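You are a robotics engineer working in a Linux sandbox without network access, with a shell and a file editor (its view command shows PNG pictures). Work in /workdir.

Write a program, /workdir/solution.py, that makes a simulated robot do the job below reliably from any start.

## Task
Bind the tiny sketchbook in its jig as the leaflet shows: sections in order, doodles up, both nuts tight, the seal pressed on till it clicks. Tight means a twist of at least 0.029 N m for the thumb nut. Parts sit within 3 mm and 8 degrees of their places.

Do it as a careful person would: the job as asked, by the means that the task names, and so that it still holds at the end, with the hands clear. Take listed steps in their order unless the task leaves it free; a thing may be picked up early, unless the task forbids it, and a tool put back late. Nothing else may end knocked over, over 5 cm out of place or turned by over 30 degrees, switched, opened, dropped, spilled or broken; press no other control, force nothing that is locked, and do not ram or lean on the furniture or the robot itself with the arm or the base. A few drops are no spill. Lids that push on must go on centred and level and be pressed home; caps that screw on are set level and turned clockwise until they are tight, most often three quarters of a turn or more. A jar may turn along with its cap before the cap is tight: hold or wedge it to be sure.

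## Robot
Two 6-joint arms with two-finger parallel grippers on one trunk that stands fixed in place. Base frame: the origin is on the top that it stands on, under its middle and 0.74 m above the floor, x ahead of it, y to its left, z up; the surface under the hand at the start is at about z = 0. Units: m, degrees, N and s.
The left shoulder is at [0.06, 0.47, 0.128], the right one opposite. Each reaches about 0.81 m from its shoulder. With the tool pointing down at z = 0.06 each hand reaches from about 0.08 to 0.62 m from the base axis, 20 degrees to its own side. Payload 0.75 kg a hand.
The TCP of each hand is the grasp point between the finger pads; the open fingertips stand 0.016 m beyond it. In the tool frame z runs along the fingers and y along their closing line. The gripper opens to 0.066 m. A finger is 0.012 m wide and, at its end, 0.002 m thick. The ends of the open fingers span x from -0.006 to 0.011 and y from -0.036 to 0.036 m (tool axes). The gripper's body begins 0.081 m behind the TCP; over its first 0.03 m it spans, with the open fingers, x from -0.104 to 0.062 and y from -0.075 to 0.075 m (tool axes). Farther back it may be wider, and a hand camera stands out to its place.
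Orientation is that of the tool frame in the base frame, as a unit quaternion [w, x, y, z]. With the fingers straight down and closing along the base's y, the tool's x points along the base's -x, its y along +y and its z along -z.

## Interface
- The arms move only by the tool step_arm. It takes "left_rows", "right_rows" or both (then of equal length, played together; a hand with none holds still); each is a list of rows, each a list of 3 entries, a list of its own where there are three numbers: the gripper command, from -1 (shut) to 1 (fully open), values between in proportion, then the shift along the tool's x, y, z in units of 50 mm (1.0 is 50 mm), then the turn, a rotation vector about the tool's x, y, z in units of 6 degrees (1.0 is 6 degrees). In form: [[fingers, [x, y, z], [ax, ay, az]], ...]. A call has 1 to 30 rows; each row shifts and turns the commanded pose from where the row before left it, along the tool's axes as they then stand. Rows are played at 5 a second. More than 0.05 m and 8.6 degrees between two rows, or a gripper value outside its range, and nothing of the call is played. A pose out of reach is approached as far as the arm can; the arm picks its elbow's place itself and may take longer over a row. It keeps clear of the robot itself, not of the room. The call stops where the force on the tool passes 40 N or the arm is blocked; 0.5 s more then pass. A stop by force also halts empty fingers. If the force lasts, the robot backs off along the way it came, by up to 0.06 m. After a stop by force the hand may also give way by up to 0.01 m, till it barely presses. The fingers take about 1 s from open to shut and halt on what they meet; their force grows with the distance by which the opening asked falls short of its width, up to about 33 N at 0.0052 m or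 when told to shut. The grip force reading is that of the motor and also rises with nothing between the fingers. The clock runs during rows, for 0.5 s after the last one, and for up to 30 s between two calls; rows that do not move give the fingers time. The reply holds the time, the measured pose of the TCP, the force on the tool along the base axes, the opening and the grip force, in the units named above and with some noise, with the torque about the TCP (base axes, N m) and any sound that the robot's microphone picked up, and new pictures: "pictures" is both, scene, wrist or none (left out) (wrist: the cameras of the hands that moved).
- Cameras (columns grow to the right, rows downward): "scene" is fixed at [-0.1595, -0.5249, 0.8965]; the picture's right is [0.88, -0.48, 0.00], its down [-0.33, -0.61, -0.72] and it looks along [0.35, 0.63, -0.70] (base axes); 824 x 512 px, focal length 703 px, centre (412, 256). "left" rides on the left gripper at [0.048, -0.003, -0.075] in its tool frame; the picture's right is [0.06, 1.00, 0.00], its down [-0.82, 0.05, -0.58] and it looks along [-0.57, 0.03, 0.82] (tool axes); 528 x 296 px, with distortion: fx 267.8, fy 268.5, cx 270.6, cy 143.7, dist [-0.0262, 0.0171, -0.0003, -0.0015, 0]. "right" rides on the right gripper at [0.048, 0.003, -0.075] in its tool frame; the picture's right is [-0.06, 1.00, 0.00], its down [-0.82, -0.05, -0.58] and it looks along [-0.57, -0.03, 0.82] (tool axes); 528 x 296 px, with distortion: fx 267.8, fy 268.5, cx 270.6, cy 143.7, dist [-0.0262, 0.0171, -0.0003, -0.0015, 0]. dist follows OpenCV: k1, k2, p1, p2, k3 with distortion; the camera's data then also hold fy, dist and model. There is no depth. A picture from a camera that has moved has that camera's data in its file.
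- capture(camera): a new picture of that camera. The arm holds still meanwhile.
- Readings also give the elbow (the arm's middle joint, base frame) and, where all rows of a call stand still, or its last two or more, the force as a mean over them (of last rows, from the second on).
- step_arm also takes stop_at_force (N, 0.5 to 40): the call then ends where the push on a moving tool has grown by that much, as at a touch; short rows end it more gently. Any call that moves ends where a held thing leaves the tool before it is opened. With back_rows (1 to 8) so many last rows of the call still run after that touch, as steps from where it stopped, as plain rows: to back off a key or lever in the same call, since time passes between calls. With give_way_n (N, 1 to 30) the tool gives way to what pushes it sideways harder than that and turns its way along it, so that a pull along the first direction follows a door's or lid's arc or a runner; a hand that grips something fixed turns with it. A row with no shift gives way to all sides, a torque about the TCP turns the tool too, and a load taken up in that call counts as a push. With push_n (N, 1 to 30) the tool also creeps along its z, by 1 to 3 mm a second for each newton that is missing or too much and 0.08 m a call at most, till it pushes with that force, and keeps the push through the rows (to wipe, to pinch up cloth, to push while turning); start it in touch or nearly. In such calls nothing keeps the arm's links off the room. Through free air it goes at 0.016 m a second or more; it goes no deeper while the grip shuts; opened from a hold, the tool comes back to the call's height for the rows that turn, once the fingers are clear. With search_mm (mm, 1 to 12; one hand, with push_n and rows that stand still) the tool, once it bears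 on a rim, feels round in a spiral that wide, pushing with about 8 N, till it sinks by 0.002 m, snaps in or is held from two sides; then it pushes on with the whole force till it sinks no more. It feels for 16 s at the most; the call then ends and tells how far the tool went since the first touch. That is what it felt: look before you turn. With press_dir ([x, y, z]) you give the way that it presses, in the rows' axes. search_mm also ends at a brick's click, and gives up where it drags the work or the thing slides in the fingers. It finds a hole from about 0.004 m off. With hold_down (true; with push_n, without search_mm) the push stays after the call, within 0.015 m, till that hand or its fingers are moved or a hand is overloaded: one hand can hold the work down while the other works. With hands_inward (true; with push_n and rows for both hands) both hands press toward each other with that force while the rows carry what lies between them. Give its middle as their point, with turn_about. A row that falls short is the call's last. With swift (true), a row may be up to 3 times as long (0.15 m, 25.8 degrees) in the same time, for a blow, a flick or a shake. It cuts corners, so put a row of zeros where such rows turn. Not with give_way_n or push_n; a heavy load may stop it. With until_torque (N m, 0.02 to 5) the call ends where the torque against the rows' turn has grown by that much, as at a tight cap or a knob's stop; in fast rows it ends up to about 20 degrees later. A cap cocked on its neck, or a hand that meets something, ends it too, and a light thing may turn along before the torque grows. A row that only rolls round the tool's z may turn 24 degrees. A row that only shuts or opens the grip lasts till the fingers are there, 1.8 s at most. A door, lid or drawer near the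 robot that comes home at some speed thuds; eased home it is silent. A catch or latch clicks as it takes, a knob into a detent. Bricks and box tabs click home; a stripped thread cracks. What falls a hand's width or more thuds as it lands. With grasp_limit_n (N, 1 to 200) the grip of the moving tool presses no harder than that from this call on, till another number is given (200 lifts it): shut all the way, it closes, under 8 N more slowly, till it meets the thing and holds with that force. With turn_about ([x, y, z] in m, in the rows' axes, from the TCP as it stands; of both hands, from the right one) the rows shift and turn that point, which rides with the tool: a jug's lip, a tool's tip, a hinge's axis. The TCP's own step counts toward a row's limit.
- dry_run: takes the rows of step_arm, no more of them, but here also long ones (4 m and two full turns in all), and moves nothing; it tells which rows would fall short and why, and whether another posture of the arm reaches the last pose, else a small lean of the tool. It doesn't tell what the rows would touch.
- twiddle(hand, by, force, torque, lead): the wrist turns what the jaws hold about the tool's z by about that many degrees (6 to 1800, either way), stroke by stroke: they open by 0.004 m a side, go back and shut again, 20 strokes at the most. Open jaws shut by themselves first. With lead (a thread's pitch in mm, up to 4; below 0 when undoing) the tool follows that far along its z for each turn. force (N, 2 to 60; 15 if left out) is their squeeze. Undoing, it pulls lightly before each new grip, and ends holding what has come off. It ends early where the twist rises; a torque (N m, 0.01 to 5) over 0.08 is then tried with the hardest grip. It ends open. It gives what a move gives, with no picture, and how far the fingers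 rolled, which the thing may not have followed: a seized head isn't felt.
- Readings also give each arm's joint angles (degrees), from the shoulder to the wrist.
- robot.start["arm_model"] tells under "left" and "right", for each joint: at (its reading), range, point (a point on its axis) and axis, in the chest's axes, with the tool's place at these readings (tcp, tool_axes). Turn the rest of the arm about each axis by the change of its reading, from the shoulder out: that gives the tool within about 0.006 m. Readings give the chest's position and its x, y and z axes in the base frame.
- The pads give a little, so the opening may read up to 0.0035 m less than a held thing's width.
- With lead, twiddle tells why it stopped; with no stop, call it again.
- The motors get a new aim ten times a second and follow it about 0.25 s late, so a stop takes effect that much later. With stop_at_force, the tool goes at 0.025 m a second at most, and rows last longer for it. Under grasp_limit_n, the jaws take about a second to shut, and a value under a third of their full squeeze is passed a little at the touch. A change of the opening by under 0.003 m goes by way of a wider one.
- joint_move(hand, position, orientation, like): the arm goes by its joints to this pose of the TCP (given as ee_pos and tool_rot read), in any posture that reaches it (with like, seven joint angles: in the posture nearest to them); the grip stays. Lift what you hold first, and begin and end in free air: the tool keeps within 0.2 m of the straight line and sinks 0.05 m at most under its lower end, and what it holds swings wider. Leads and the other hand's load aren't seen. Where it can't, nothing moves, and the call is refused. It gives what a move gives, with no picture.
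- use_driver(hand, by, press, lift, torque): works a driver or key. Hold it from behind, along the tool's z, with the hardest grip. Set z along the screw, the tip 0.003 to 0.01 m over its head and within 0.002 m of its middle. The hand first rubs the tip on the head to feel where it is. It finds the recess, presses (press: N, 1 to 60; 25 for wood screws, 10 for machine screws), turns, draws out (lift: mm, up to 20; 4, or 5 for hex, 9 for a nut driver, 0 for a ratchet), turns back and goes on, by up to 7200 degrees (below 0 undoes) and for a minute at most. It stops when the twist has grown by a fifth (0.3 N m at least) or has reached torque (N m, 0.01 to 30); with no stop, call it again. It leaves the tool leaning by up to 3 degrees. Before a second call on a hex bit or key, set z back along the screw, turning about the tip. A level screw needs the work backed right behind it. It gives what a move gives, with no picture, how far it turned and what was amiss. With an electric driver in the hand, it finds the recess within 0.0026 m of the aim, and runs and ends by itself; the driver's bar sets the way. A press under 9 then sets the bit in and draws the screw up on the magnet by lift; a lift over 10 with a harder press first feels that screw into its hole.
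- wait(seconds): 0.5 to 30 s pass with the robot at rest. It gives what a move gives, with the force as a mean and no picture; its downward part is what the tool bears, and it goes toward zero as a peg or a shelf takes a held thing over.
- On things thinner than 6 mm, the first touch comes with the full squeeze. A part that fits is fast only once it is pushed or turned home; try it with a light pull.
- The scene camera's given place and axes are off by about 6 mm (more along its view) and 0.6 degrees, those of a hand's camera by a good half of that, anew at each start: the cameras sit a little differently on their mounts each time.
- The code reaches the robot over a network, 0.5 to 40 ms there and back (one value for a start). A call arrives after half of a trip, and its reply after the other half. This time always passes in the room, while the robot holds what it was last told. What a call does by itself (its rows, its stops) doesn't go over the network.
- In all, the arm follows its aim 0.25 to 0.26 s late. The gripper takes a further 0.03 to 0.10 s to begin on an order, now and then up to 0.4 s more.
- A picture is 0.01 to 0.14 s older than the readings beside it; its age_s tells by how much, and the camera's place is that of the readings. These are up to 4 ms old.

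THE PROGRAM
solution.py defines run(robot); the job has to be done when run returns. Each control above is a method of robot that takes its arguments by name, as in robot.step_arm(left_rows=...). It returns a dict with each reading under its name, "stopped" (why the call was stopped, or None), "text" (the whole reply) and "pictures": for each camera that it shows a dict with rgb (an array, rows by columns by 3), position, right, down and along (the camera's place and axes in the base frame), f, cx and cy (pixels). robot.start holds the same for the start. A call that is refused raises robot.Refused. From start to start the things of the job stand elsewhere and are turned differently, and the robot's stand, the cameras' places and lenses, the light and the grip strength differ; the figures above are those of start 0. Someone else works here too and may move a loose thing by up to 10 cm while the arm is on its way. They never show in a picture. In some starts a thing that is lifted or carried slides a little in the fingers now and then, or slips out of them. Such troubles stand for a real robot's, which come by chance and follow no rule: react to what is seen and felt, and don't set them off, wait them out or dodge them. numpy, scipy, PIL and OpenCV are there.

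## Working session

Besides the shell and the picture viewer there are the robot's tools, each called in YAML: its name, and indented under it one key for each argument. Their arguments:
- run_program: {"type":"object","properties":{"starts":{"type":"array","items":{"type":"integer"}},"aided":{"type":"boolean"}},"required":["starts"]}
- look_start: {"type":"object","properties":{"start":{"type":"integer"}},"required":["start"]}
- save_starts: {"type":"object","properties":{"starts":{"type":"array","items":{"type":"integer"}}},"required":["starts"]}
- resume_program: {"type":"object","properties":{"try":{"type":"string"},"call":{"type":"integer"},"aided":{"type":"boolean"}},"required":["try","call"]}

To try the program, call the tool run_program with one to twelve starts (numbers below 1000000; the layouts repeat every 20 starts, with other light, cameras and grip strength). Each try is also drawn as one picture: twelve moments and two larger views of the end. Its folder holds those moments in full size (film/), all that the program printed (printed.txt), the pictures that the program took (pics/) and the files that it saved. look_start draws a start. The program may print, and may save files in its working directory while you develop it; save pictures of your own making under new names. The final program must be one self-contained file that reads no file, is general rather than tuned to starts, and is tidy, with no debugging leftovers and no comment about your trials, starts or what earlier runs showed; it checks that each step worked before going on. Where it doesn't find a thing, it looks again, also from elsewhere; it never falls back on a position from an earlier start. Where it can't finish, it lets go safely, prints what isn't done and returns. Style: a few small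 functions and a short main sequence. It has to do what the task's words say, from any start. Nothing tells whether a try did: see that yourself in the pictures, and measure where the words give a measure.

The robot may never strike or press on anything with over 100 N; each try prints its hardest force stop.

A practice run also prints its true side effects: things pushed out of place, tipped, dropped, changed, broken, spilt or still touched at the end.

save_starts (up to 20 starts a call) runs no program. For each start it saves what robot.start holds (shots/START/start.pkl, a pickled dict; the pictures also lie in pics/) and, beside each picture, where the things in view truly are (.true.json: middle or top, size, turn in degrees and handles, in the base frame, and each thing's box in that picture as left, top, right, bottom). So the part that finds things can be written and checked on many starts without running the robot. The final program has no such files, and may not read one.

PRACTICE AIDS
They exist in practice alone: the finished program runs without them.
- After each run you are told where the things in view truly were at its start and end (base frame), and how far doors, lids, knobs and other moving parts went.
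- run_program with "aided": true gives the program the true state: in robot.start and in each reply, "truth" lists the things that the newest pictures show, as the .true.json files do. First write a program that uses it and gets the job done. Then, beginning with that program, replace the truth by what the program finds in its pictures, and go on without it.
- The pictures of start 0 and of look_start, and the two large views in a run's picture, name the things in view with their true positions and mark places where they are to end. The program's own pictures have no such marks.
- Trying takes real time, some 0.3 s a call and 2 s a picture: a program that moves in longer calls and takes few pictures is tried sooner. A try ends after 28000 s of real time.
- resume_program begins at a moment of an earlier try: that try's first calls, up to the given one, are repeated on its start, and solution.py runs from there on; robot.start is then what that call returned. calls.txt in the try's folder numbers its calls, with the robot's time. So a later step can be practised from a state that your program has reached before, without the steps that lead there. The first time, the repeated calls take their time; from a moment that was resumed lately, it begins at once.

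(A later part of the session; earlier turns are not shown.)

```bash
cd /workdir/dev; cat src/g_bench.py; cat sh.py
```

```text
# ---------------------------------------------------------------- finding and fetching

HANDOVER = np.array([0.14, 0.05, 0])
PEDESTAL = 15 * MM


def survey_pose(x, y):
    return upright((x, y, 0.2), np.pi / 2) @ pose(turn=(15 * DEG, 0, 0))


def at_height(T, z):
    return upright((T[0, 3], T[1, 3], z), yaw_of(T))


def finger_points(grip):
    """Points of the room that the fingers take up and sweep through, in the hand's frame."""
    return np.array([[side * x, y, z] for z in np.arange(0, 41, 5) * MM for side in (1, -1)
                     for x in np.linspace(grip.span / 2 - MM, grip.opening / 2 + 2 * MM + 0.43 * z, 5)
                     for y in np.linspace(-MM - 0.34 * z, 9 * MM + 0.21 * z, 5)])


def crossing(eyes, points):
    """The point nearest to the rays from these eyes through these points."""
    rays = [(point - eye) / np.linalg.norm(point - eye) for eye, point in zip(eyes, points)]
    across = [np.eye(3) - np.outer(ray, ray) for ray in rays]
    return np.linalg.solve(sum(across), sum(A @ eye for A, eye in zip(across, eyes)))


class Bench:
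    """Both arms, the jig with the book in it, and what is known about where the parts lie."""

    def __init__(self, robot):
        self.left, self.right = Arm(robot, "left"), Arm(robot, "right")
        self.jig = self.book = None   # the book's frame is that of the back cover
        self.stud = None              # the tip of the stud on the front cover
        self.stack = []               # the parts that lie on the jig's bed, from the lowest up
        self.areas, self.surveys = [], 0
        self.hint = None              # where the wanted part was last
        self.taken = []               # places of nuts that are on their posts
        self.failed = []              # poses of a hand in which it got nothing

    @property
    def level(self):
        return sum(part.height for part in self.stack)

    def over_jig(self, points, margin=0):
        return np.all(np.abs(apply(inverse(self.jig), points)[..., :2]) < np.array([55, 70]) * MM + margin, -1)

    def blocked(self, points):
        """Whether one of these points lies in the jig, its corner guides or the stack."""
        x, y, z = apply(inverse(self.jig), points).T / MM
        guides = (np.abs(np.abs(x) - 24) < 7) & (np.abs(np.abs(y) - 21) < 7) & (z < 40.5)
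        stack = (np.abs(x) < 24) & (np.abs(y) < 21) & (z < (JIG_BED + self.level) / MM - 1)
        posts = (np.hypot(np.abs(x) - 16, y - 17) < 4) & (z < 62) & (self.level > 0)
        return np.any(guides | stack | posts | self.over_jig(points, 2 * MM) & (z < JIG_TOP / MM - 2.5))

    def route(self, arm, goal):
        """Up, across and down to a pose, no higher than the way needs."""
        height = 0.08
        if self.jig is not None and arm.reaches(goal):
            way = [arm.forward(q)[0][:3, 3] for q in np.linspace(arm.angles + arm.offsets, arm.backward(goal), 16)]
            height = 0.08 if np.any(self.over_jig(way, 25 * MM)) else 0.05
        legs = [at_height(T, height) for T in (arm.hand, goal) if T[2, 3] < height - 10 * MM]
        return [leg for leg in legs if arm.reaches(leg)] + [goal]

    def travel(self, arm, goal):
        """Takes a hand to a pose. The other hand makes room first."""
        other, side = (self.right, -1) if arm is self.left else (self.left, 1)
        if side * (other.hand[1, 3] - goal[1, 3]) < 0.26 and apart(other.hand, goal) < 0.34:
            away = [upright((0.28, goal[1, 3] + side * 0.29, 0.11), yaw) for yaw in (yaw_of(other.hand), np.pi / 2)]
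            other.move(*self.route(other, away[0] if other.reaches(away[0]) else away[1]))
        arm.move(*self.route(arm, goal))

    def look_from(self, arm, goal):
        arm.opening = OPEN
        self.travel(arm, goal)
        return arm.look()

    def find_jig(self):
        for y in (0.16, 0.08, 0.24, 0.32, 0.0):
            jig = sight_jig(self.look_from(self.left, survey_pose(0.22, y)))
            if jig is not None:
                return at_height(jig, 0)
        raise Trouble("the jig is not to be seen")

    def calibrate(self):
        """Looks at the jig from several sides, to learn its place, the arms' errors and the table's colour."""
        jig, sightings = self.find_jig(), []
        eyes = {self.left: apply(jig, [(-0.02, -0.07, 0.18), (-0.09, 0, 0.2), (-0.07, 0.1, 0.17), (0.06, 0.04, 0.21),
                                       (0, 0.075, 0.17)]),
                self.right: [(0.36, -0.1, 0.28), (0.28, -0.06, 0.22), (0.15, 0, 0.24), (0.2, -0.06, 0.31)]}
        for arm in eyes:
            tints = []
            for goal in filter(arm.reaches, [gaze(arm, eye, jig[:3, 3] + (0, 0, JIG_TOP)) for eye in eyes[arm]]):
                view = self.look_from(arm, goal)
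                seen = sight_jig(view, jig)
                if seen is not None:
                    sightings.append((arm, arm.angles, inverse(view.camera) @ seen))
                    around = rectangle(0.15, 0.17, 0, 5 * MM)[:, :3]
                    tints.append(view.tints_at(seen, around)[view.seen(view.pixels(apply(seen, around)))])
            if len(tints) < 2:
                raise Trouble(f"the {arm.side} camera does not find the jig")
            arm.table = np.median(np.vstack(tints), 0)
        self.jig = calibrate(list(eyes), sightings, jig)
        self.book = self.jig @ shift(z=JIG_BED)

    def scan(self, arm, x, y):
        """Takes a picture from high up. Gives the areas in it to be searched: the table, the jig and the stack."""
        view = self.look_from(arm, survey_pose(x, y))
        middle = view.on_plane([view.centre], 0.013)[0]
        on_jig = [(view, apply(self.jig, (0, 0, z)), radius) for z, radius in ((JIG_TOP, 0.09), (JIG_BED + self.level, 0.04))]
        return [(view, middle, 0.2)] + on_jig * bool(self.over_jig(middle, 0.08))

    def survey(self):
        """Takes new pictures of the whole table, each time from somewhat different places."""
        x, dy = [(0.2, 0), (0.17, 0.065), (0.26, -0.03)][self.surveys % 3]
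        self.surveys += 1
        stands = [(self.right, x + 0.03, y) for y in (-0.06, -0.2)] + [(self.left, x, y) for y in (0.51, 0.37, 0.23, 0.09)]
        self.areas = [area for arm, x, y in stands for area in self.scan(arm, x, y + dy)]

    def look_around(self, T):
        x, y = np.clip(T[:2, 3] - (0.06, 0), (0.12, -0.3), (0.3, 0.55))
        self.areas[:0] = self.scan(self.left if y > 0 else self.right, max(x, 0.2) if abs(y) > 0.27 else x, y)

    def places(self, part):
        """Where a part may lie: where it was last, where it shows well, where it shows faintly; then all anew."""
        hint, self.hint = self.hint, None
        if hint is not None:
            yield hint
            self.look_around(hint)
        for attempt in range(3):
            if attempt or not self.areas:
                self.survey()
            tried, faint = [], []
            is_new = lambda T: T[0, 3] < self.jig[0, 3] + 0.2 and all(apart(T, S) > 0.015 for S in tried + self.taken)
            for area in list(self.areas):
                for T, score in spot(part, *area):
                    if score > 0.7 and is_new(T):
                        tried.append(T)
                        yield T
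                    elif score > 0.2:
                        faint.append((T, score))
            for T, _ in sorted(faint, key=lambda fit: -fit[1]):
                if is_new(T) and len(tried) < 3 + attempt:
                    tried.append(T)
                    yield T

    def choose(self, part, T):
        """An arm that can take the part, and its grip. The left arm does the binding, so it comes first."""
        def rank(option):
            arm, grip = option
            grasp = T @ grip.pose
            failures = sum(np.all(np.abs(vector(inverse(S) @ grasp)) < spread(6, 6, 10, 20)) for S in self.failed)
            awkward = abs(wrap(yaw_of(grasp) - (0 if arm is self.left else np.pi))) * (not isinstance(part, Page))
            order = 0 if arm is self.left and grip.final else 1 if arm is self.right else 2
            return failures, order, grip.final == part.round, awkward

        grips = [grip for grip in part.grips() if not (part.round and grip.final and T[2, 3] > 0)]
        for arm, grip in sorted([(arm, grip) for arm in (self.left, self.right) for grip in grips], key=rank):
            grasp = T @ grip.pose
            if (tilt_of(grasp) < 40 * DEG and arm.reaches(grasp, grasp @ shift(y=3 * MM, z=40 * MM))
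                    and not self.blocked(apply(grasp, finger_points(grip))) and arm.clears_base(grasp)):
                return arm, grip
        return None, None

    def sight(self, arm, part, T, stand):
        """Looks from close by for a part that should be about there. Gives its pose, or None."""
        lowest, highest = (JIG_TOP, 0.06) if self.over_jig(T[:3, 3]) else (0, PEDESTAL)
        middle, eyes, tops = np.r_[T[:2, 3], np.clip(T[2, 3], lowest, highest)], [], []
        for aside in (20 * MM, -10 * MM) if part.round else (0,):
            view = self.look_from(arm, stand @ shift(x=aside) if arm.reaches(stand @ shift(x=aside)) else stand)
            fits = [T for T, score in spot(part, view, middle, 0.02 if eyes else 0.05)
                    if score > 0.35 and all(apart(T, S) > 0.01 for S in self.taken)]
            if not fits:
                return None
            middle = fits[0][:3, 3]
            eyes.append(view.camera[:3, 3])
            tops.append(apply(fits[0], (0, 0, part.height)))
        if part.round:
            top = crossing(eyes, tops)
            if top[2] < part.height + 3.5 * MM:
                top = np.r_[view.on_plane(view.pixels(top), part.height)[0, :2], part.height]
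            return shift(*(top - (0, 0, part.height)))
        return fits[0]

    def locate(self, part):
        """Brings an open hand over the part. Gives the arm, its grip and the part's pose."""
        for T in self.places(part):
            arm, grip = self.choose(part, T)
            for _ in range(3):
                if arm is None:
                    break
                aim, looker = T @ grip.pose, arm
                T = self.sight(arm, part, T, aim @ shift(y=3 * MM, z=35 * MM))
                arm, grip = (None, None) if T is None else self.choose(part, T)
                if arm is looker and np.all(np.abs(vector(inverse(aim) @ T @ grip.pose)) < spread(10, 15, 12, 15)):
                    return arm, grip, T
        raise Lost(f"the {part.name} is not to be found")

    def pick(self, arm, part, grip, T):
        """Takes the part at this pose. How high a round part sits in the fingers is felt from the table."""
        grasp, arm.opening, self.hint = T @ grip.pose, grip.opening, T
        self.failed.append(grasp)
        if part.round and grip.final:
            arm.move(grasp @ shift(z=20 * MM), at_height(grasp, -3 * MM), speed=0.2, learn=False)
            grasp = shift(z=arm.hand[2, 3]) @ grasp
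            arm.move(grasp, speed=0.2, learn=False)
        else:
            arm.move(grasp @ shift(z=20 * MM), grasp, speed=0.3, learn=False)
        if grip.span < 20 * MM:
            arm.settle(grasp, within=0.7 * MM)
        arm.fingers(0, grasp_limit_n=10)
        if abs(arm.width - grip.span + 0.5 * MM) > 2.5 * MM:
            raise Trouble("the fingers closed on something else or on nothing")
        arm.held, self.hint = shift(0, *(inverse(arm.hand) @ grasp)[1:3, 3]) @ inverse(grip.pose), None
        arm.held, arm.span = shift(*arm.held[:3, 3]) if part.round else arm.held, arm.width
        self.failed.pop()
        for view, _, _ in self.areas:
            view.hide(view.pixels(apply(T, circle(0, 0, part.height / 2, max(part.depth / 2, 10 * MM), 8)[:, :3])))
        arm.move(shift(z=20 * MM) @ grasp, speed=0.4, learn=False)

    def let_go(self, arm, rise=25 * MM):
        arm.release(min(OPEN, arm.width + 12 * MM))
        arm.move(shift(z=rise) @ arm.hand, speed=0.4, learn=False)

    def relay(self, arm):
        """Sets the held part down on the table, where the left arm can take it the way it needs to."""
        goals = [upright(HANDOVER, yaw * DEG) @ inverse(arm.held) for yaw in (0, 45, -45, 90, -90, 135, -135, 180)]
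        goal = next((goal for goal in goals if arm.reaches(goal, shift(z=50 * MM) @ goal)), goals[0])
        self.travel(arm, shift(z=25 * MM) @ goal)
        arm.move(shift(z=max(0, -0.5 * MM - goal[2, 3])) @ goal, speed=0.25, learn=False)
        self.hint = at_height(arm.hand @ arm.held, 0)
        self.let_go(arm)

    def fetch(self, part):
        """Gets the part into the left hand."""
        for _ in range(4):
            arm, grip, T = self.locate(part)
            self.pick(arm, part, grip, T)
            if arm is self.left and grip.final:
                return
            self.relay(arm)
        raise Trouble(f"the {part.name} could not be taken the right way")

    def recover(self):
        """Empties the hands after a step that failed, and looks where a part that slipped out has got to."""
        for arm in (self.left, self.right):
            if arm.held is not None:
                arm.play([arm.aim] * 5)
                if abs(arm.width - arm.span) < 1.5 * MM:
                    arm.move(shift(z=12 * MM) @ arm.hand, speed=0.2, learn=False)
                    self.relay(arm)
                else:
                    arm.held = None
                    self.look_around(arm.hand)
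            elif arm.hand[2, 3] < 0.07:
                self.let_go(arm)
from dv import *
import sys
ALL={p.name:p for p in PAGES+[BACK,FRONT,STRIP,NUT,SEAL]}
def runlog(run): return views(pickle.load(open(f'/workdir/runs/{run}/log.pkl','rb')))
def show(run,idx,box=(264,110,105),size=420,cols=4,gamma=0.7,fits=True):
    L=runlog(run); ims=[]
    for i in idx:
        l=L[i]; it=[overlay(l['v'],ALL[n],T) for n,T,sc in l['fits']] if fits else []
        im=draw(l['v'],it,4,box,gamma); ims.append(label(cv2.resize(im,(size,size*im.shape[0]//im.shape[1]),interpolation=cv2.INTER_AREA),f"#{i} {l['tag'][:16]} {l['part'][:6]} "+' '.join(f'{f[2]:.2f}' for f in l['fits'])))
    return ims
if __name__=='__main__':
    kw=eval('dict('+(sys.argv[3] if len(sys.argv)>3 else '')+')'); tile(show(sys.argv[1],eval(sys.argv[2]),**kw),kw.get('cols',4))
```

```bash
cd /workdir/runs; for s in 1 2; do echo == $s; awk '/STATE spine/{f=1} f' 023_start$s/log.txt | grep -E "^  r |twist|TIGHT|took|fit thumb nut|TROUBLE|STATE|^  R " | awk '/^  r /{printf "%s/%s ", $4,$6; next} {print ""; print substr($0,1,90)}' | grep -v '^$' ; done
```

```text
== 1
STATE spine 778.9
  fit thumb nut [329.6 166.9  71.3] [ 0.2 -0.2 -0. ] score 0.48
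  R 127 [328.7 164.9  59.4] [   0.3    1.  -126.9]
  took [-0.2 -0.7  3.1] [  -0.2    1.7 -157.7]
0.04/0.17 0.05/0.19 0.01/0.07 0.03/0.20 -0.06/0.12 0.06/0.39 0.06/0.28 0.06/0.43 0.05/0.07 -0.05/0.37 -0.03/0.14 
  took [-0.7 -0.6  3.3] [  -0.     1.7 -157.7]
-0.04/0.29 -0.01/0.22 -0.03/0.20 0.03/0.33 -0.01/-0.02 0.09/0.55 
  twist3 0.033 lag 0.21
0.01/0.36 -0.03/0.07 -0.07/-0.04 -0.01/-0.12 -0.03/0.05 
  took [-0.7 -0.3  3.5] [   0.1    2.  -157.9]
0.05/0.62 
  twist3 0.063 lag 0.54
  twist6 0.067 lag 0.54
  TIGHT True [328.3 166.2  54.2] [0. 0. 0.]
  fit thumb nut [328.3 164.7  54.9] [ 0. -0. -1.] score 0.87
STATE nut1 931.0
  fit thumb nut [296.7 165.3  72.3] [ 0.3 -0.1 -0.8] score 0.58
  R 130 [296.2 165.4  59.2] [   0.2    0.6 -130.3]
  took [-0.1 -0.9  3.8] [   0.3    1.4 -160.8]
-0.04/0.15 0.05/0.64 -0.01/0.42 0.03/0.09 -0.01/0.02 0.07/0.12 0.06/0.36 
  twist3 0.057 lag 0.40
0.0/0.33 0.01/0.33 -0.03/0.11 0.01/0.64 
  took [-0.7 -0.6  3.2] [   0.2    0.1 -160.3]
0.05/0.64 0.03/0.59 0.05/0.88 0.09/0.80 
  twist3 0.100 lag 0.81
  twist6 0.098 lag 0.66
  TIGHT True [296.7 165.5  54.2] [ 0.  0. -1.]
  fit thumb nut [296.  165.5  57.3] [ 0.  -0.  -0.5] score 0.67
  took [ 1.1 -5.9 11.7] [  -0.7    2.9 -160.8]
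  TIGHT False [296.7 165.3  54.2] [ 0.   0.  -0.5]
  fit thumb nut [296.7 165.8  54. ] [-0. -0.  0.] score 0.41
  took [-0.2 -1.6  4.8] [  -2.     4.9 -160.8]
-0.02/0.08 -0.01/0.55 -0.01/0.29 0.04/0.41 0.04/0.36 0.05/0.49 0.04/0.12 -0.04/0.17 0.06/0.59 
  twist3 0.077 lag 0.59
  twist6 0.062 lag 0.48
0.0/0.46 0.0/0.43 
  took [-0.6 -1.1  3.2] [   0.1    0.4 -161.6]
0.06/0.22 
  twist3 0.077 lag 0.47
  twist6 0.075 lag 0.47
  TIGHT True [296.7 165.8  54.2] [0. 0. 0.]
  fit thumb nut [296.1 165.4  56.6] [ 0.  -0.  -0.4] score 0.74
STATE nut2 1166.3
STATE seal 1260.8
== 2
STATE spine 784.7
  fit thumb nut [327.7 167.5  73. ] [ 0.1 -0.  -0.9] score 0.72
  R 123 [329.2 165.1  61. ] [   0.1    0.6 -123.3]
  took [ 0.  -0.5  3.6] [  -0.2    1.2 -154.4]
-0.06/-0.04 -0.02/0.18 0.08/0.16 -0.02/0.12 -0.11/-0.07 0.04/0.32 0.03/0.29 
  twist3 0.060 lag 0.20
  twist6 0.082 lag 0.12
  TIGHT True [329.  166.4  54.2] [ 0.   0.  -0.5]
  fit thumb nut [329.9 165.3  56.9] [ 0. -0. -2.] score 0.73
STATE nut1 899.1
  fit thumb nut [297.9 166.6  71.9] [ 0.2 -0.  -2.1] score 0.67
  R 125 [297.4 166.1  60.5] [  -0.4    0.7 -126.5]
  took [-0.3 -0.9  2.9] [  -0.9    1.4 -154.9]
-0.01/0.10 0.0/-0.01 -0.01/0.18 -0.01/0.39 0.04/0.51 0.05/0.11 0.06/0.10 
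  twist3 0.023 lag 0.10
0.03/0.21 -0.01/0.29 0.03/0.39 -0.07/0.11 
  took [-0.2 -0.7  3.5] [  -1.     1.5 -155.1]
-0.07/0.07 -0.03/0.03 0.0/0.05 0.04/0.28 
  twist3 0.003 lag 0.01
0.05/0.08 
  twist3 0.047 lag 0.09
  twist6 0.028 lag -0.01
0.02/0.02 0.04/0.22 
  twist3 0.037 lag 0.06
-0.05/0.06 -0.01/-0.08 -0.02/0.14 -0.01/0.65 
  took [-0.5 -1.4  3.7] [  -0.8    1.5 -154.7]
0.01/0.20 -0.01/-0.00 -0.06/0.11 0.03/0.03 0.05/0.42 
  twist3 0.037 lag 0.22
0.04/0.13 0.09/0.23 
  twist3 0.053 lag 0.06
-0.02/0.09 -0.04/0.35 0.05/0.73 
  twist3 0.040 lag 0.63
-0.04/0.10 
  took [-0.8 -0.7  3.5] [  -0.8    1.7 -154.9]
0.07/0.56 
  twist3 0.067 lag 0.33
  twist6 0.052 lag 0.44
-0.05/0.14 0.0/0.22 -0.02/0.21 -0.02/0.32 -0.01/0.11 -0.07/0.25 0.03/0.24 
  twist3 0.020 lag 0.08
-0.03/0.23 -0.01/0.15 -0.03/0.03 
  took [-0.4 -0.7  4.3] [  -1.1    1.8 -155.3]
0.03/0.27 
  twist3 0.040 lag 0.27
  twist6 0.043 lag 0.29
  TIGHT True [298.1 166.6  54.2] [ 0.  0. -2.]
  fit thumb nut [297.9 165.9  56. ] [ 0. -0. -2.] score 0.88
STATE nut2 1129.8
STATE seal 1207.1
```

```bash
cd /workdir; cat dev/dv.py; cat dev/mk.py dev/build.py
```

```text
from S import *
import pickle
np.set_printoptions(precision=3,suppress=True,linewidth=170)
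class Fake:
    def __init__(s,st): s.start=st
def draw(v,items,sc=2,box=None,gamma=1):
    rgb=255*(v.rgb/255)**gamma*(0.6+0.4*v.free[...,None])
    im=cv2.resize(rgb.astype(np.uint8),None,fx=sc,fy=sc,interpolation=cv2.INTER_CUBIC)
    for uv,col in items:
        for u in uv:
            if np.all(np.abs(u)<2000): cv2.circle(im,tuple(np.round(((u+0.5)*sc-0.5)*8).astype(int)),8,col,-1,cv2.LINE_AA,3)
    if box is not None:
        x,y,r=box; x=int(np.clip(x,r,528-r)); y=int(np.clip(y,r,296-r)); im=im[int((y-r)*sc):int((y+r)*sc),int((x-r)*sc):int((x+r)*sc)]
    return np.ascontiguousarray(im)
def label(im,t):
    cv2.putText(im,t,(3,14),cv2.FONT_HERSHEY_SIMPLEX,0.45,(0,0,0),3); cv2.putText(im,t,(3,14),cv2.FONT_HERSHEY_SIMPLEX,0.45,(255,255,0),1); return im
def tile(ims,cols,name='/workdir/tmp/a.png'):
    h=max(i.shape[0] for i in ims); w=max(i.shape[1] for i in ims); W=np.zeros((h*((len(ims)+cols-1)//cols),w*cols,3),np.uint8)
    for k,i in enumerate(ims): W[(k//cols)*h:(k//cols)*h+i.shape[0],(k%cols)*w:(k%cols)*w+i.shape[1]]=i
    cv2.imwrite(name,W[...,::-1])
def fmt(T):
    x=vector(T); return f'{np.round(x[:3]*1e3,1)} {np.round(x[3:]/DEG,1)}'
import glob
def load(run):
    L=pickle.load(open(glob.glob(f'/workdir/runs/{run}/log.pkl')[0],'rb'))
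    for l in L:
        if 'pic' in l:
            v=View(l['pic'],l['camera']); v.free=np.unpackbits(l['free'])[:296*528].reshape(296,528).astype(np.float32); l['v']=v
    return L
RUNS=['009_start12']+[f'010_start{s}' for s in(19,21,24,25,28,34,37)]
def recal(run,verbose=False):
    L=load(run); A={h:Arm(Fake(L[0]['start']),h) for h in('left','right')}; S=[]; jig=None; sc=[]
    for l in L:
        if l['tag'] in('jig','first'):
            a=A[l['side']]; l['v'].camera=a.forward(l['angles'])[0]@a.mount; T=sight_jig(l['v'],jig)
            if T is not None:
                S.append((a,l['angles'],inverse(l['v'].camera)@T)); jig=levelled(T) if jig is None else jig
                sc.append(round(l['v'].fit(JIG_EDGES,T,spread(1,1,1,1),(1.5,))[1],2))
            else: sc.append(None)
    m={h:a.mount for h,a in A.items()}
    jig=calibrate(list(A.values()),S,jig)
    if verbose: print(run,np.array(sc),'\n  ',fmt(jig),[(np.round(a.offsets/DEG,1),fmt(a.mount@inverse(m[h]))) for h,a in A.items()])
    for l in L:
        if 'v' in l: a=A[l['side']]; l['hand']=a.forward(l['angles']+a.offsets)[0]; l['v'].camera=l['hand']@a.mount
    return L,A,jig

def views(L):
    for l in L:
        if 'pic' in l:
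            v=View(l['pic'],l['camera']); v.free=np.unpackbits(l['free'])[:296*528].reshape(296,528).astype(np.float32); l['v']=v
            v.tints=(chroma(cv2.GaussianBlur(v.rgb,(0,0),0.7))-l['white']).astype(np.float32)
    return L
def data(run):
    L,jig=pickle.load(open(f'/workdir/tmp/{run}.pkl','rb')); return views(L),jig
def overlay(v,part,T,col=(0,255,0)): return (v.pixels(apply(T,part.edges(apply(inverse(T),v.camera[:3,3]))[:,:3])),col)
# mk.py RUN STATE script  -> builds a resume program
import sys,base64,subprocess
run,st,x=sys.argv[1:4]
open('/workdir/dev/_st.py','w').write("import base64\nSTATE=pickle.loads(base64.b64decode(%r))\n"%base64.b64encode(open(f'/workdir/runs/{run}/{st}.pkl','rb').read()).decode())
subprocess.run(['python','build.py','dbg.py','_st.py',x],cwd='/workdir/dev')
import sys,glob
src=''.join(open(f).read() for f in sorted(glob.glob('/workdir/dev/src/[a-z]_*.py')))
for f in sys.argv[1:]: src+='\n'+open(f).read()
open('/workdir/solution.py','w').write(src.rstrip()+'\n'); open('/workdir/dev/S.py','w').write(src)
```

```bash
cd /workdir/runs; cat ../dev/x7.py; for r in 022_start0 021_start0 021_start3; do echo == $r; wc -l $r/log.txt; grep -vE "move|settle|look" $r/log.txt | tail -45 | cut -c1-150; done
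```

```text
def go(robot):
    b=restore(robot,STATE); L=b.left
    for a in (b.left,b.right): a.sag=np.array([[0, -0.75, -0.4, 0, 0, -0.1], [0, -0.37, 0, 0, 0, 0]]) * DEG; a.nudges=np.tile(1.4*FRICTION,(2,1)); a.resync()
    L.span=L.width
    b.book=upright((0.3118,0.2029,JIG_BED),1.6*DEG)
    def pic(n='nut'):
        v=L.look(); say('T',truth(L,n),truth(L,'back')[:1],truth(L,'jig')); return v
    _wrap(None,'turn_nut',lambda *a:pic())
    L.held=shift(0,0.6*MM,0)
    screw(b,NUT); dump('nut1',b)
    install(b,NUT,screw); dump('nut2',b)
    install(b,SEAL,press); dump('seal',b); pic('seal')
    seat=b.taken[0]; b.travel(L,seat@shift(z=20*MM)); L.opening=20*MM; L.move(seat@shift(z=3*MM),speed=0.2)
    for force,tq in ((15,0.05),(15,0.07),(20,0.1),(33,0.15),(33,0.25)):
        L.release(20*MM); L.move(seat@shift(z=3*MM),speed=0.3); L.settle(seat@shift(z=3*MM)); L.fingers(0,grasp_limit_n=force)
        L.roll(30*DEG,3*DEG,L.leaning(),until_torque=tq); say('T',force,tq); pic()
    b.let_go(L)
== 022_start0
391 022_start0/log.txt
  sighted [ 412.  -137.7   12.7] [0. 0. 0.]
  c377 fingers 0 -> 11.2 grip 11.2 z 14.6
  held [-0.   4.2 -1.9] [0. 0. 0.]
  c384 fingers 23 -> 23.4 grip 0.0 z 4.5
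  spot seal [138.1  47.3  -1. ] [ 0.  0. -0.] score 0.78
  spot seal [138.1  47.1  -2.6] [-0.  0. -0.] score 0.82
  sighted [137.6  47.8   0. ] [0. 0. 0.]
  c394 fingers 0 -> 11.2 grip 13.2 z 1.9
  held [ 0.   1.4 -1.8] [0. 0. 0.]
  fit seal [309.5 196.2  63.8] [0.1 0.1 1.4] score 0.52
  in hand [ 0.   1.7 -1.8] [-0.  0.  0.]
  DIP seal [-0.5 -0.2 -3.5] [0.2 0.4 0.3] held [ 0.   1.7 -1.8] [-0.  0.  0.]
  c404 fingers 0 -> 10.9 grip 21.6 z 53.6
  SOUND snap
  PUSH 3 True [310.9 192.4  52.8] [-0.2 -0.1  1.4]
  c407 fingers 23 -> 22.9 grip 0.0 z 53.0
  fit seal [310.5 194.1  51.4] [-0.1  4.8  1.3] score 0.92
STATE seal 1426.0
T [([309, 192, 56], 131, 0, 0.052)] [([309, 200, 49], -90, 0, 0.036)] [([309, 200, 20], -90, 0, 0.0)]
  c416 fingers 20 -> 20.0 grip 0.0 z 57.2
  c419 fingers 0 -> 10.4 grip 15.8 z 57.3
  R 30 left 90 [328.3 222.   57. ] [  0.2  -0.2 -27.4] Mz 0.12 w 0.0101 t 1438.0 
T 15 0.05
T [([325, 216, 59], -162, 0, 0.055), ([293, 217, 59], -178, 0, 0.055)] [([309, 200, 49], -91, 0, 0.036)] [([309, 200, 20], -90, 0, 0.0)]
  c423 fingers 20 -> 20.0 grip 0.1 z 57.0
  c429 fingers 0 -> 10.4 grip 15.6 z 57.2
  R 30 left 90 [328.3 220.9  56.8] [  0.1   0.  -27.2] Mz 0.13 w 0.0109 t 1454.1 
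T 15 0.07
T [([326, 216, 59], -163, 0, 0.054), ([294, 217, 59], -178, 0, 0.055)] [([309, 200, 49], -91, 0, 0.036)] [([309, 200, 20], -90, 0, 0.0)]
  c433 fingers 20 -> 19.8 grip 0.1 z 56.9
  c439 fingers 0 -> 10.4 grip 18.0 z 57.5
  R 30 left 90 [328.2 221.1  57.1] [  0.1   0.  -27.9] Mz 0.11 w 0.0109 t 1469.2 
T 20 0.1
T [([326, 216, 59], -163, 0, 0.054), ([294, 217, 59], -178, 0, 0.055)] [([309, 200, 49], -91, 0, 0.036)] [([309, 200, 20], -90, 0, 0.0)]
  c443 fingers 20 -> 19.8 grip 0.2 z 57.1
  c446 fingers 0 -> 10.1 grip 32.9 z 57.0
  R 30 left 91 [327.3 219.7  56.7] [ -0.2  -0.1 -26.8] Mz 0.2 w 0.0101 t 1482.0 
T 33 0.15
T [([326, 216, 59], 179, 0, 0.054), ([294, 217, 59], -178, 0, 0.054)] [([309, 200, 49], -91, 0, 0.036)] [([309, 200, 20], -90, 0, 0.0)]
  c450 fingers 20 -> 20.3 grip 0.0 z 57.1
  c463 fingers 0 -> 10.9 grip 33.1 z 57.6
  R 30 left 92 [327.3 219.3  57.2] [  0.   -0.4 -26.5] Mz 0.23 w 0.0101 t 1504.0 
T 33 0.25
T [([326, 216, 59], 178, 0, 0.054), ([294, 217, 59], -178, 0, 0.055)] [([309, 200, 49], -91, 0, 0.036)] [([309, 200, 20], -90, 0, 0.0)]
  c467 fingers 22 -> 22.1 grip 0.0 z 57.2
== 021_start0
251 021_start0/log.txt
  fit seal [309.9 194.8  52.9] [ 0.1 -0.1  1.2] score 0.52
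  in hand [-0.   1.5 -1.1] [0. 0. 0.]
DIP 0 -0.7 [-0.4 -0.4 -3.4] [ 0.4  0.4 -0.1] [1.5, -2.0, 0.4]
T [([309, 192, 43], 131, 0, [0.039, 0.047])] [([310, 200, 39], -90, 0, [0.036, 0.042])]
  fit seal [311.1 194.4  52.9] [-0.1 -0.2  0.9] score 0.60
  in hand [ 0.1  1.5 -1.2] [0. 0. 0.]
DIP 0.7 0 [ 0.4  0.4 -3.2] [0.4 0.1 0.3] [3.5, -4.1, 2.3]
T [([310, 193, 43], 132, 0, [0.039, 0.047])] [([310, 200, 39], -90, 0, [0.036, 0.042])]
  fit seal [309.4 195.   52.1] [ 0.1 -0.1  1.4] score 0.52
  in hand [-0.   1.5 -1.2] [0. 0. 0.]
DIP -0.7 0 [-0.6  0.3 -3.5] [0.4 0.2 0.3] [1.1, -0.5, -0.1]
T [([309, 193, 43], 131, 0, [0.039, 0.047])] [([309, 201, 39], -90, 0, [0.036, 0.042])]
  fit seal [309.7 195.7  52.4] [-0.  -0.1  1.4] score 0.58
  in hand [-0.   1.5 -1.2] [0. 0. 0.]
DIP 0 1.4 [-0.5  0.3 -2.5] [ 0.3  0.2 -0.1] [3.9, -5.4, 0.7]
T [([309, 193, 44], 131, 0, [0.04, 0.048])] [([309, 201, 39], -90, 0, [0.036, 0.042])]
  fit seal [310.3 193.3  53.5] [0.1 0.1 1.2] score 0.63
  in hand [ 0.   1.4 -1.3] [0. 0. 0.]
DIP 0 -1.4 [-0.9 -0.9 -2.8] [ 0.6  0.3 -0.1] [-0.9, 0.6, -0.3]
T [([309, 192, 44], 131, 0, [0.04, 0.048])] [([309, 200, 39], -90, 0, [0.036, 0.042])]
  fit seal [310.2 195.   52.3] [-0.2 -0.1  1. ] score 0.58
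  in hand [-0.   1.4 -1.3] [0. 0. 0.]
  SOUND snap
DIP 1.4 0 [ 0.4 -0.  -3.9] [0.7 0.3 0.4] [-2.8, 3.0, -1.6]
T [([310, 192, 43], 132, 0, [0.039, 0.047])] [([310, 200, 40], -90, 0, [0.036, 0.043])]
  fit seal [310.5 194.1  52.6] [-0.  -0.1  1.2] score 0.57
  in hand [-0.1  1.4 -1.3] [0. 0. 0.]
DIP 0 0 [-2. -0. -2.] [0.4 0.1 0.7] [-3.3, 4.2, 1.3]
T [([308, 192, 45], 131, 3, [0.04, 0.049])] [([308, 200, 42], -90, 3, [0.037, 0.046])]
STATE seal 333.4
  c180 fingers 0 -> 10.9 grip 33.3 z 41.3
PUSH 4 False [ 0.3 -1.1 -4.7] [-0.1 -0.2  0.6] [0.94, 0.11, 6.47] None None
T [([310, 191, 42], 132, 1, [0.038, 0.046])] [([310, 199, 39], -90, 1, [0.036, 0.042])]
PUSH 8 False [ 0.5 -1.1 -5.1] [-0.1 -0.3  0.6] [-0.62, 1.81, 11.58] None None
T [([310, 191, 42], 132, 0, [0.038, 0.046])] [([310, 199, 39], -90, 0, [0.036, 0.042])]
PUSH 12 False [ 0.7 -1.2 -5.2] [-0.3 -0.5  0.6] [-1.6, 2.45, 15.83] None None
T [([311, 191, 42], 132, 1, [0.038, 0.046])] [([311, 199, 39], -90, 1, [0.036, 0.042])]
PUSH 16 False [ 0.7 -1.3 -5.5] [-0.3 -0.5  0.6] [-2.46, 3.68, 18.87] None None
T [([311, 191, 42], 131, 1, [0.038, 0.046])] [([311, 199, 39], -90, 1, [0.036, 0.042])]
PUSH 20 False [ 0.9 -1.4 -6. ] [-0.4 -0.6  0.8] [-4.91, 6.32, 23.2] None None
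T [([311, 191, 42], 131, 1, [0.038, 0.046])] [([311, 199, 39], -90, 0, [0.036, 0.042])]
PUSH 25 False [ 0.9 -1.4 -6.1] [-0.4 -0.6  0.8] [-6.09, 7.91, 28.86] None None
T [([311, 191, 42], 131, 1, [0.038, 0.046])] [([311, 199, 39], -90, 0, [0.036, 0.042])]
  c194 fingers 23 -> 23.1 grip 0.2 z 37.6
T [([311, 192, 42], 131, 0, [0.038, 0.046])] [([311, 200, 39], -90, 0, [0.036, 0.042])]
== 021_start3
161 021_start3/log.txt
STUD [316.2 143.4  42. ] [-0.   0.  -0.5] 0.25052887365866217 [([310, 150, 39], -90, 0, [0.036, 0.042])]
  spot seal [ 415.9 -162.8    9.6] [-0.  0.  0.] score 0.71
  spot seal [ 415.3 -162.9    9.8] [-0.  0.  0.] score 0.61
  sighted [ 415.4 -163.8   12.2] [0. 0. 0.]
  c62 fingers 0 -> 11.2 grip 13.1 z 13.9
  held [-0.   4.4 -1.7] [0. 0. 0.]
  c68 fingers 23 -> 23.2 grip 0.0 z 2.5
  spot seal [143.1  50.2  -2.3] [-0.  0.  0.] score 0.47
  spot seal [141.5  49.6  -1.7] [ 0.  0. -0.] score 0.33
  sighted None
  spot seal [251.3 -29.7  13.1] [-0.  0.  0.] score 0.39
  spot seal [262.  -31.4  13.2] [-0.  0.  0.] score 0.55
  sighted [262.3 -25.5   0. ] [0. 0. 0.]
  spot seal [279.2  -6.2   1.9] [-0. -0. -0.] score 0.13
  sighted None
  spot seal [401.7 404.6  13.3] [-0.  0.  0.] score 0.21
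  sighted None
  spot seal [362.3 412.4  11.9] [ 0.  0. -0.] score 0.28
  sighted None
  spot seal [139.1  47.5   3.2] [-0.  0.  0.] score 0.80
  spot seal [140.2  46.5   0.8] [ 0. -0. -0.] score 0.58
  sighted [140.2  47.7   0. ] [0. 0. 0.]
  spot seal [141.3  48.5  -5.5] [ 0. -0.  0.] score 0.64
  spot seal [142.8  47.5  -7.4] [-0. -0. -0.] score 0.57
  sighted [141.8  50.3   0. ] [0. 0. 0.]
  c113 fingers 0 -> 11.2 grip 13.0 z 1.5
  held [ 0.   2.6 -1.6] [0. 0. 0.]
  fit seal [316.3 142.3  52.2] [ 0.1  0.3 -0.4] score 0.24
TROUBLE the seal has shifted in the fingers
Traceback (most recent call last):
  File "solution.py", line 1099, in run
    try: go(robot)
         ~~^^^^^^^
  File "solution.py", line 1135, in go
    enter(b,SEAL,stud@shift(x*MM,y*MM),4*MM)
    ~~~~~^^^^^^^^^^^^^^^^^^^^^^^^^^^^^^^^^^^
  File "solution.py", line 953, in enter
    measure(bench, part)
    ~~~~~~~^^^^^^^^^^^^^
  File "solution.py", line 1062, in g
    r=f(*a,**k); after(r,*a,**k); return r
  File "solution.py", line 945, in measure
    raise Trouble(f"the {part.name} has shifted in the fingers")
<run_path>.Trouble: the seal has shifted in the fingers
```

```bash
cd /workdir/runs; for s in 1 2 4 5 8; do echo == $s; grep -E "^  r " 023_start$s/log.txt | awk '{print $4,$6}' | python3 -c "
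import sys,numpy as np
a=np.loadtxt(sys.stdin); print(len(a),'Mz',a[:,0].mean().round(3),a[:,0].std().round(3),a[:,0].max(),'lag',a[:,1].mean().round(2),a[:,1].std().round(2),np.sort(a[:,1])[-6:], np.polyfit(a[:,1],a[:,0],1).round(3))"; grep -E "twist6" 023_start$s/log.txt | awk '{printf "%s/%s ",$2,$4}'; echo; grep -E "TIGHT|TROUBLE" 023_start$s/log.txt | tail -6 | cut -c1-80; done; ls 023_start1
```

```text
== 1
50 Mz 0.015 0.04 0.09 lag 0.3 0.22 [0.62 0.64 0.64 0.64 0.8  0.88] [ 0.091 -0.013]
0.067/0.54 0.098/0.66 0.062/0.48 0.075/0.47 
TROUBLE the orange section missed the posts
TROUBLE the fingers closed on something else or on nothing
  TIGHT True [328.3 166.2  54.2] [0. 0. 0.]
  TIGHT True [296.7 165.5  54.2] [ 0.  0. -1.]
  TIGHT False [296.7 165.3  54.2] [ 0.   0.  -0.5]
  TIGHT True [296.7 165.8  54.2] [0. 0. 0.]
== 2
52 Mz -0.0 0.043 0.09 lag 0.19 0.17 [0.39 0.42 0.51 0.56 0.65 0.73] [ 0.1   -0.019]
0.082/0.12 0.028/-0.01 0.052/0.44 0.043/0.29 
TROUBLE the grey section missed the posts
  TIGHT True [329.  166.4  54.2] [ 0.   0.  -0.5]
  TIGHT True [298.1 166.6  54.2] [ 0.  0. -2.]
== 4
38 Mz 0.017 0.045 0.08 lag -0.11 0.21 [0.13 0.15 0.17 0.19 0.22 0.39] [0.116 0.03 ]
0.062/-0.30 0.062/-0.36 0.053/0.08 0.090/-0.16 0.077/0.11 
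  TIGHT True [329.  168.1  54.2] [ 0.   0.  -0.6]
  TIGHT True [297.1 166.6  54.2] [ 0.  0. -1.]
== 5
63 Mz 0.018 0.05 0.13 lag 0.13 0.18 [0.38 0.39 0.4  0.42 0.42 0.46] [0.124 0.001]
0.087/0.09 0.077/0.10 0.057/0.27 0.055/-0.17 0.080/0.28 
TROUBLE the left arm was stopped in row 12 (left hand): the held thing left the 
TROUBLE the front cover missed the posts
  TIGHT True [336.3 215.1  54.2] [ 0.   0.  -0.5]
  TIGHT True [304.5 214.8  54.2] [ 0.   0.  -0.7]
  TIGHT True [304.5 214.8  54.2] [ 0.   0.  -1.3]
  TIGHT True [304.5 214.5  54.2] [ 0.   0.  -0.7]
== 8
75 Mz 0.018 0.037 0.09 lag 0.32 0.23 [0.67 0.68 0.69 0.73 0.74 0.77] [ 0.089 -0.011]
0.070/0.62 0.062/-0.11 
TROUBLE the yellow section has shifted in the fingers
TROUBLE the left arm was stopped in row 13 (left hand): the held thing left the 
TROUBLE the fingers closed on something else or on nothing
TROUBLE the green section missed the posts
  TIGHT True [321.1 170.2  54.2] [ 0.   0.  -0.2]
  TIGHT True [289.3 169.4  54.2] [0.  0.  0.6]
blue.pkl
calls.txt
cover.pkl
film
film.png
front.pkl
green.pkl
grey.pkl
log.pkl
log.txt
nut1.pkl
nut2.pkl
orange.pkl
pics
pink.pkl
printed.txt
seal.pkl
settle.pkl
solution.py
spine.pkl
white.pkl
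yellow.pkl
```

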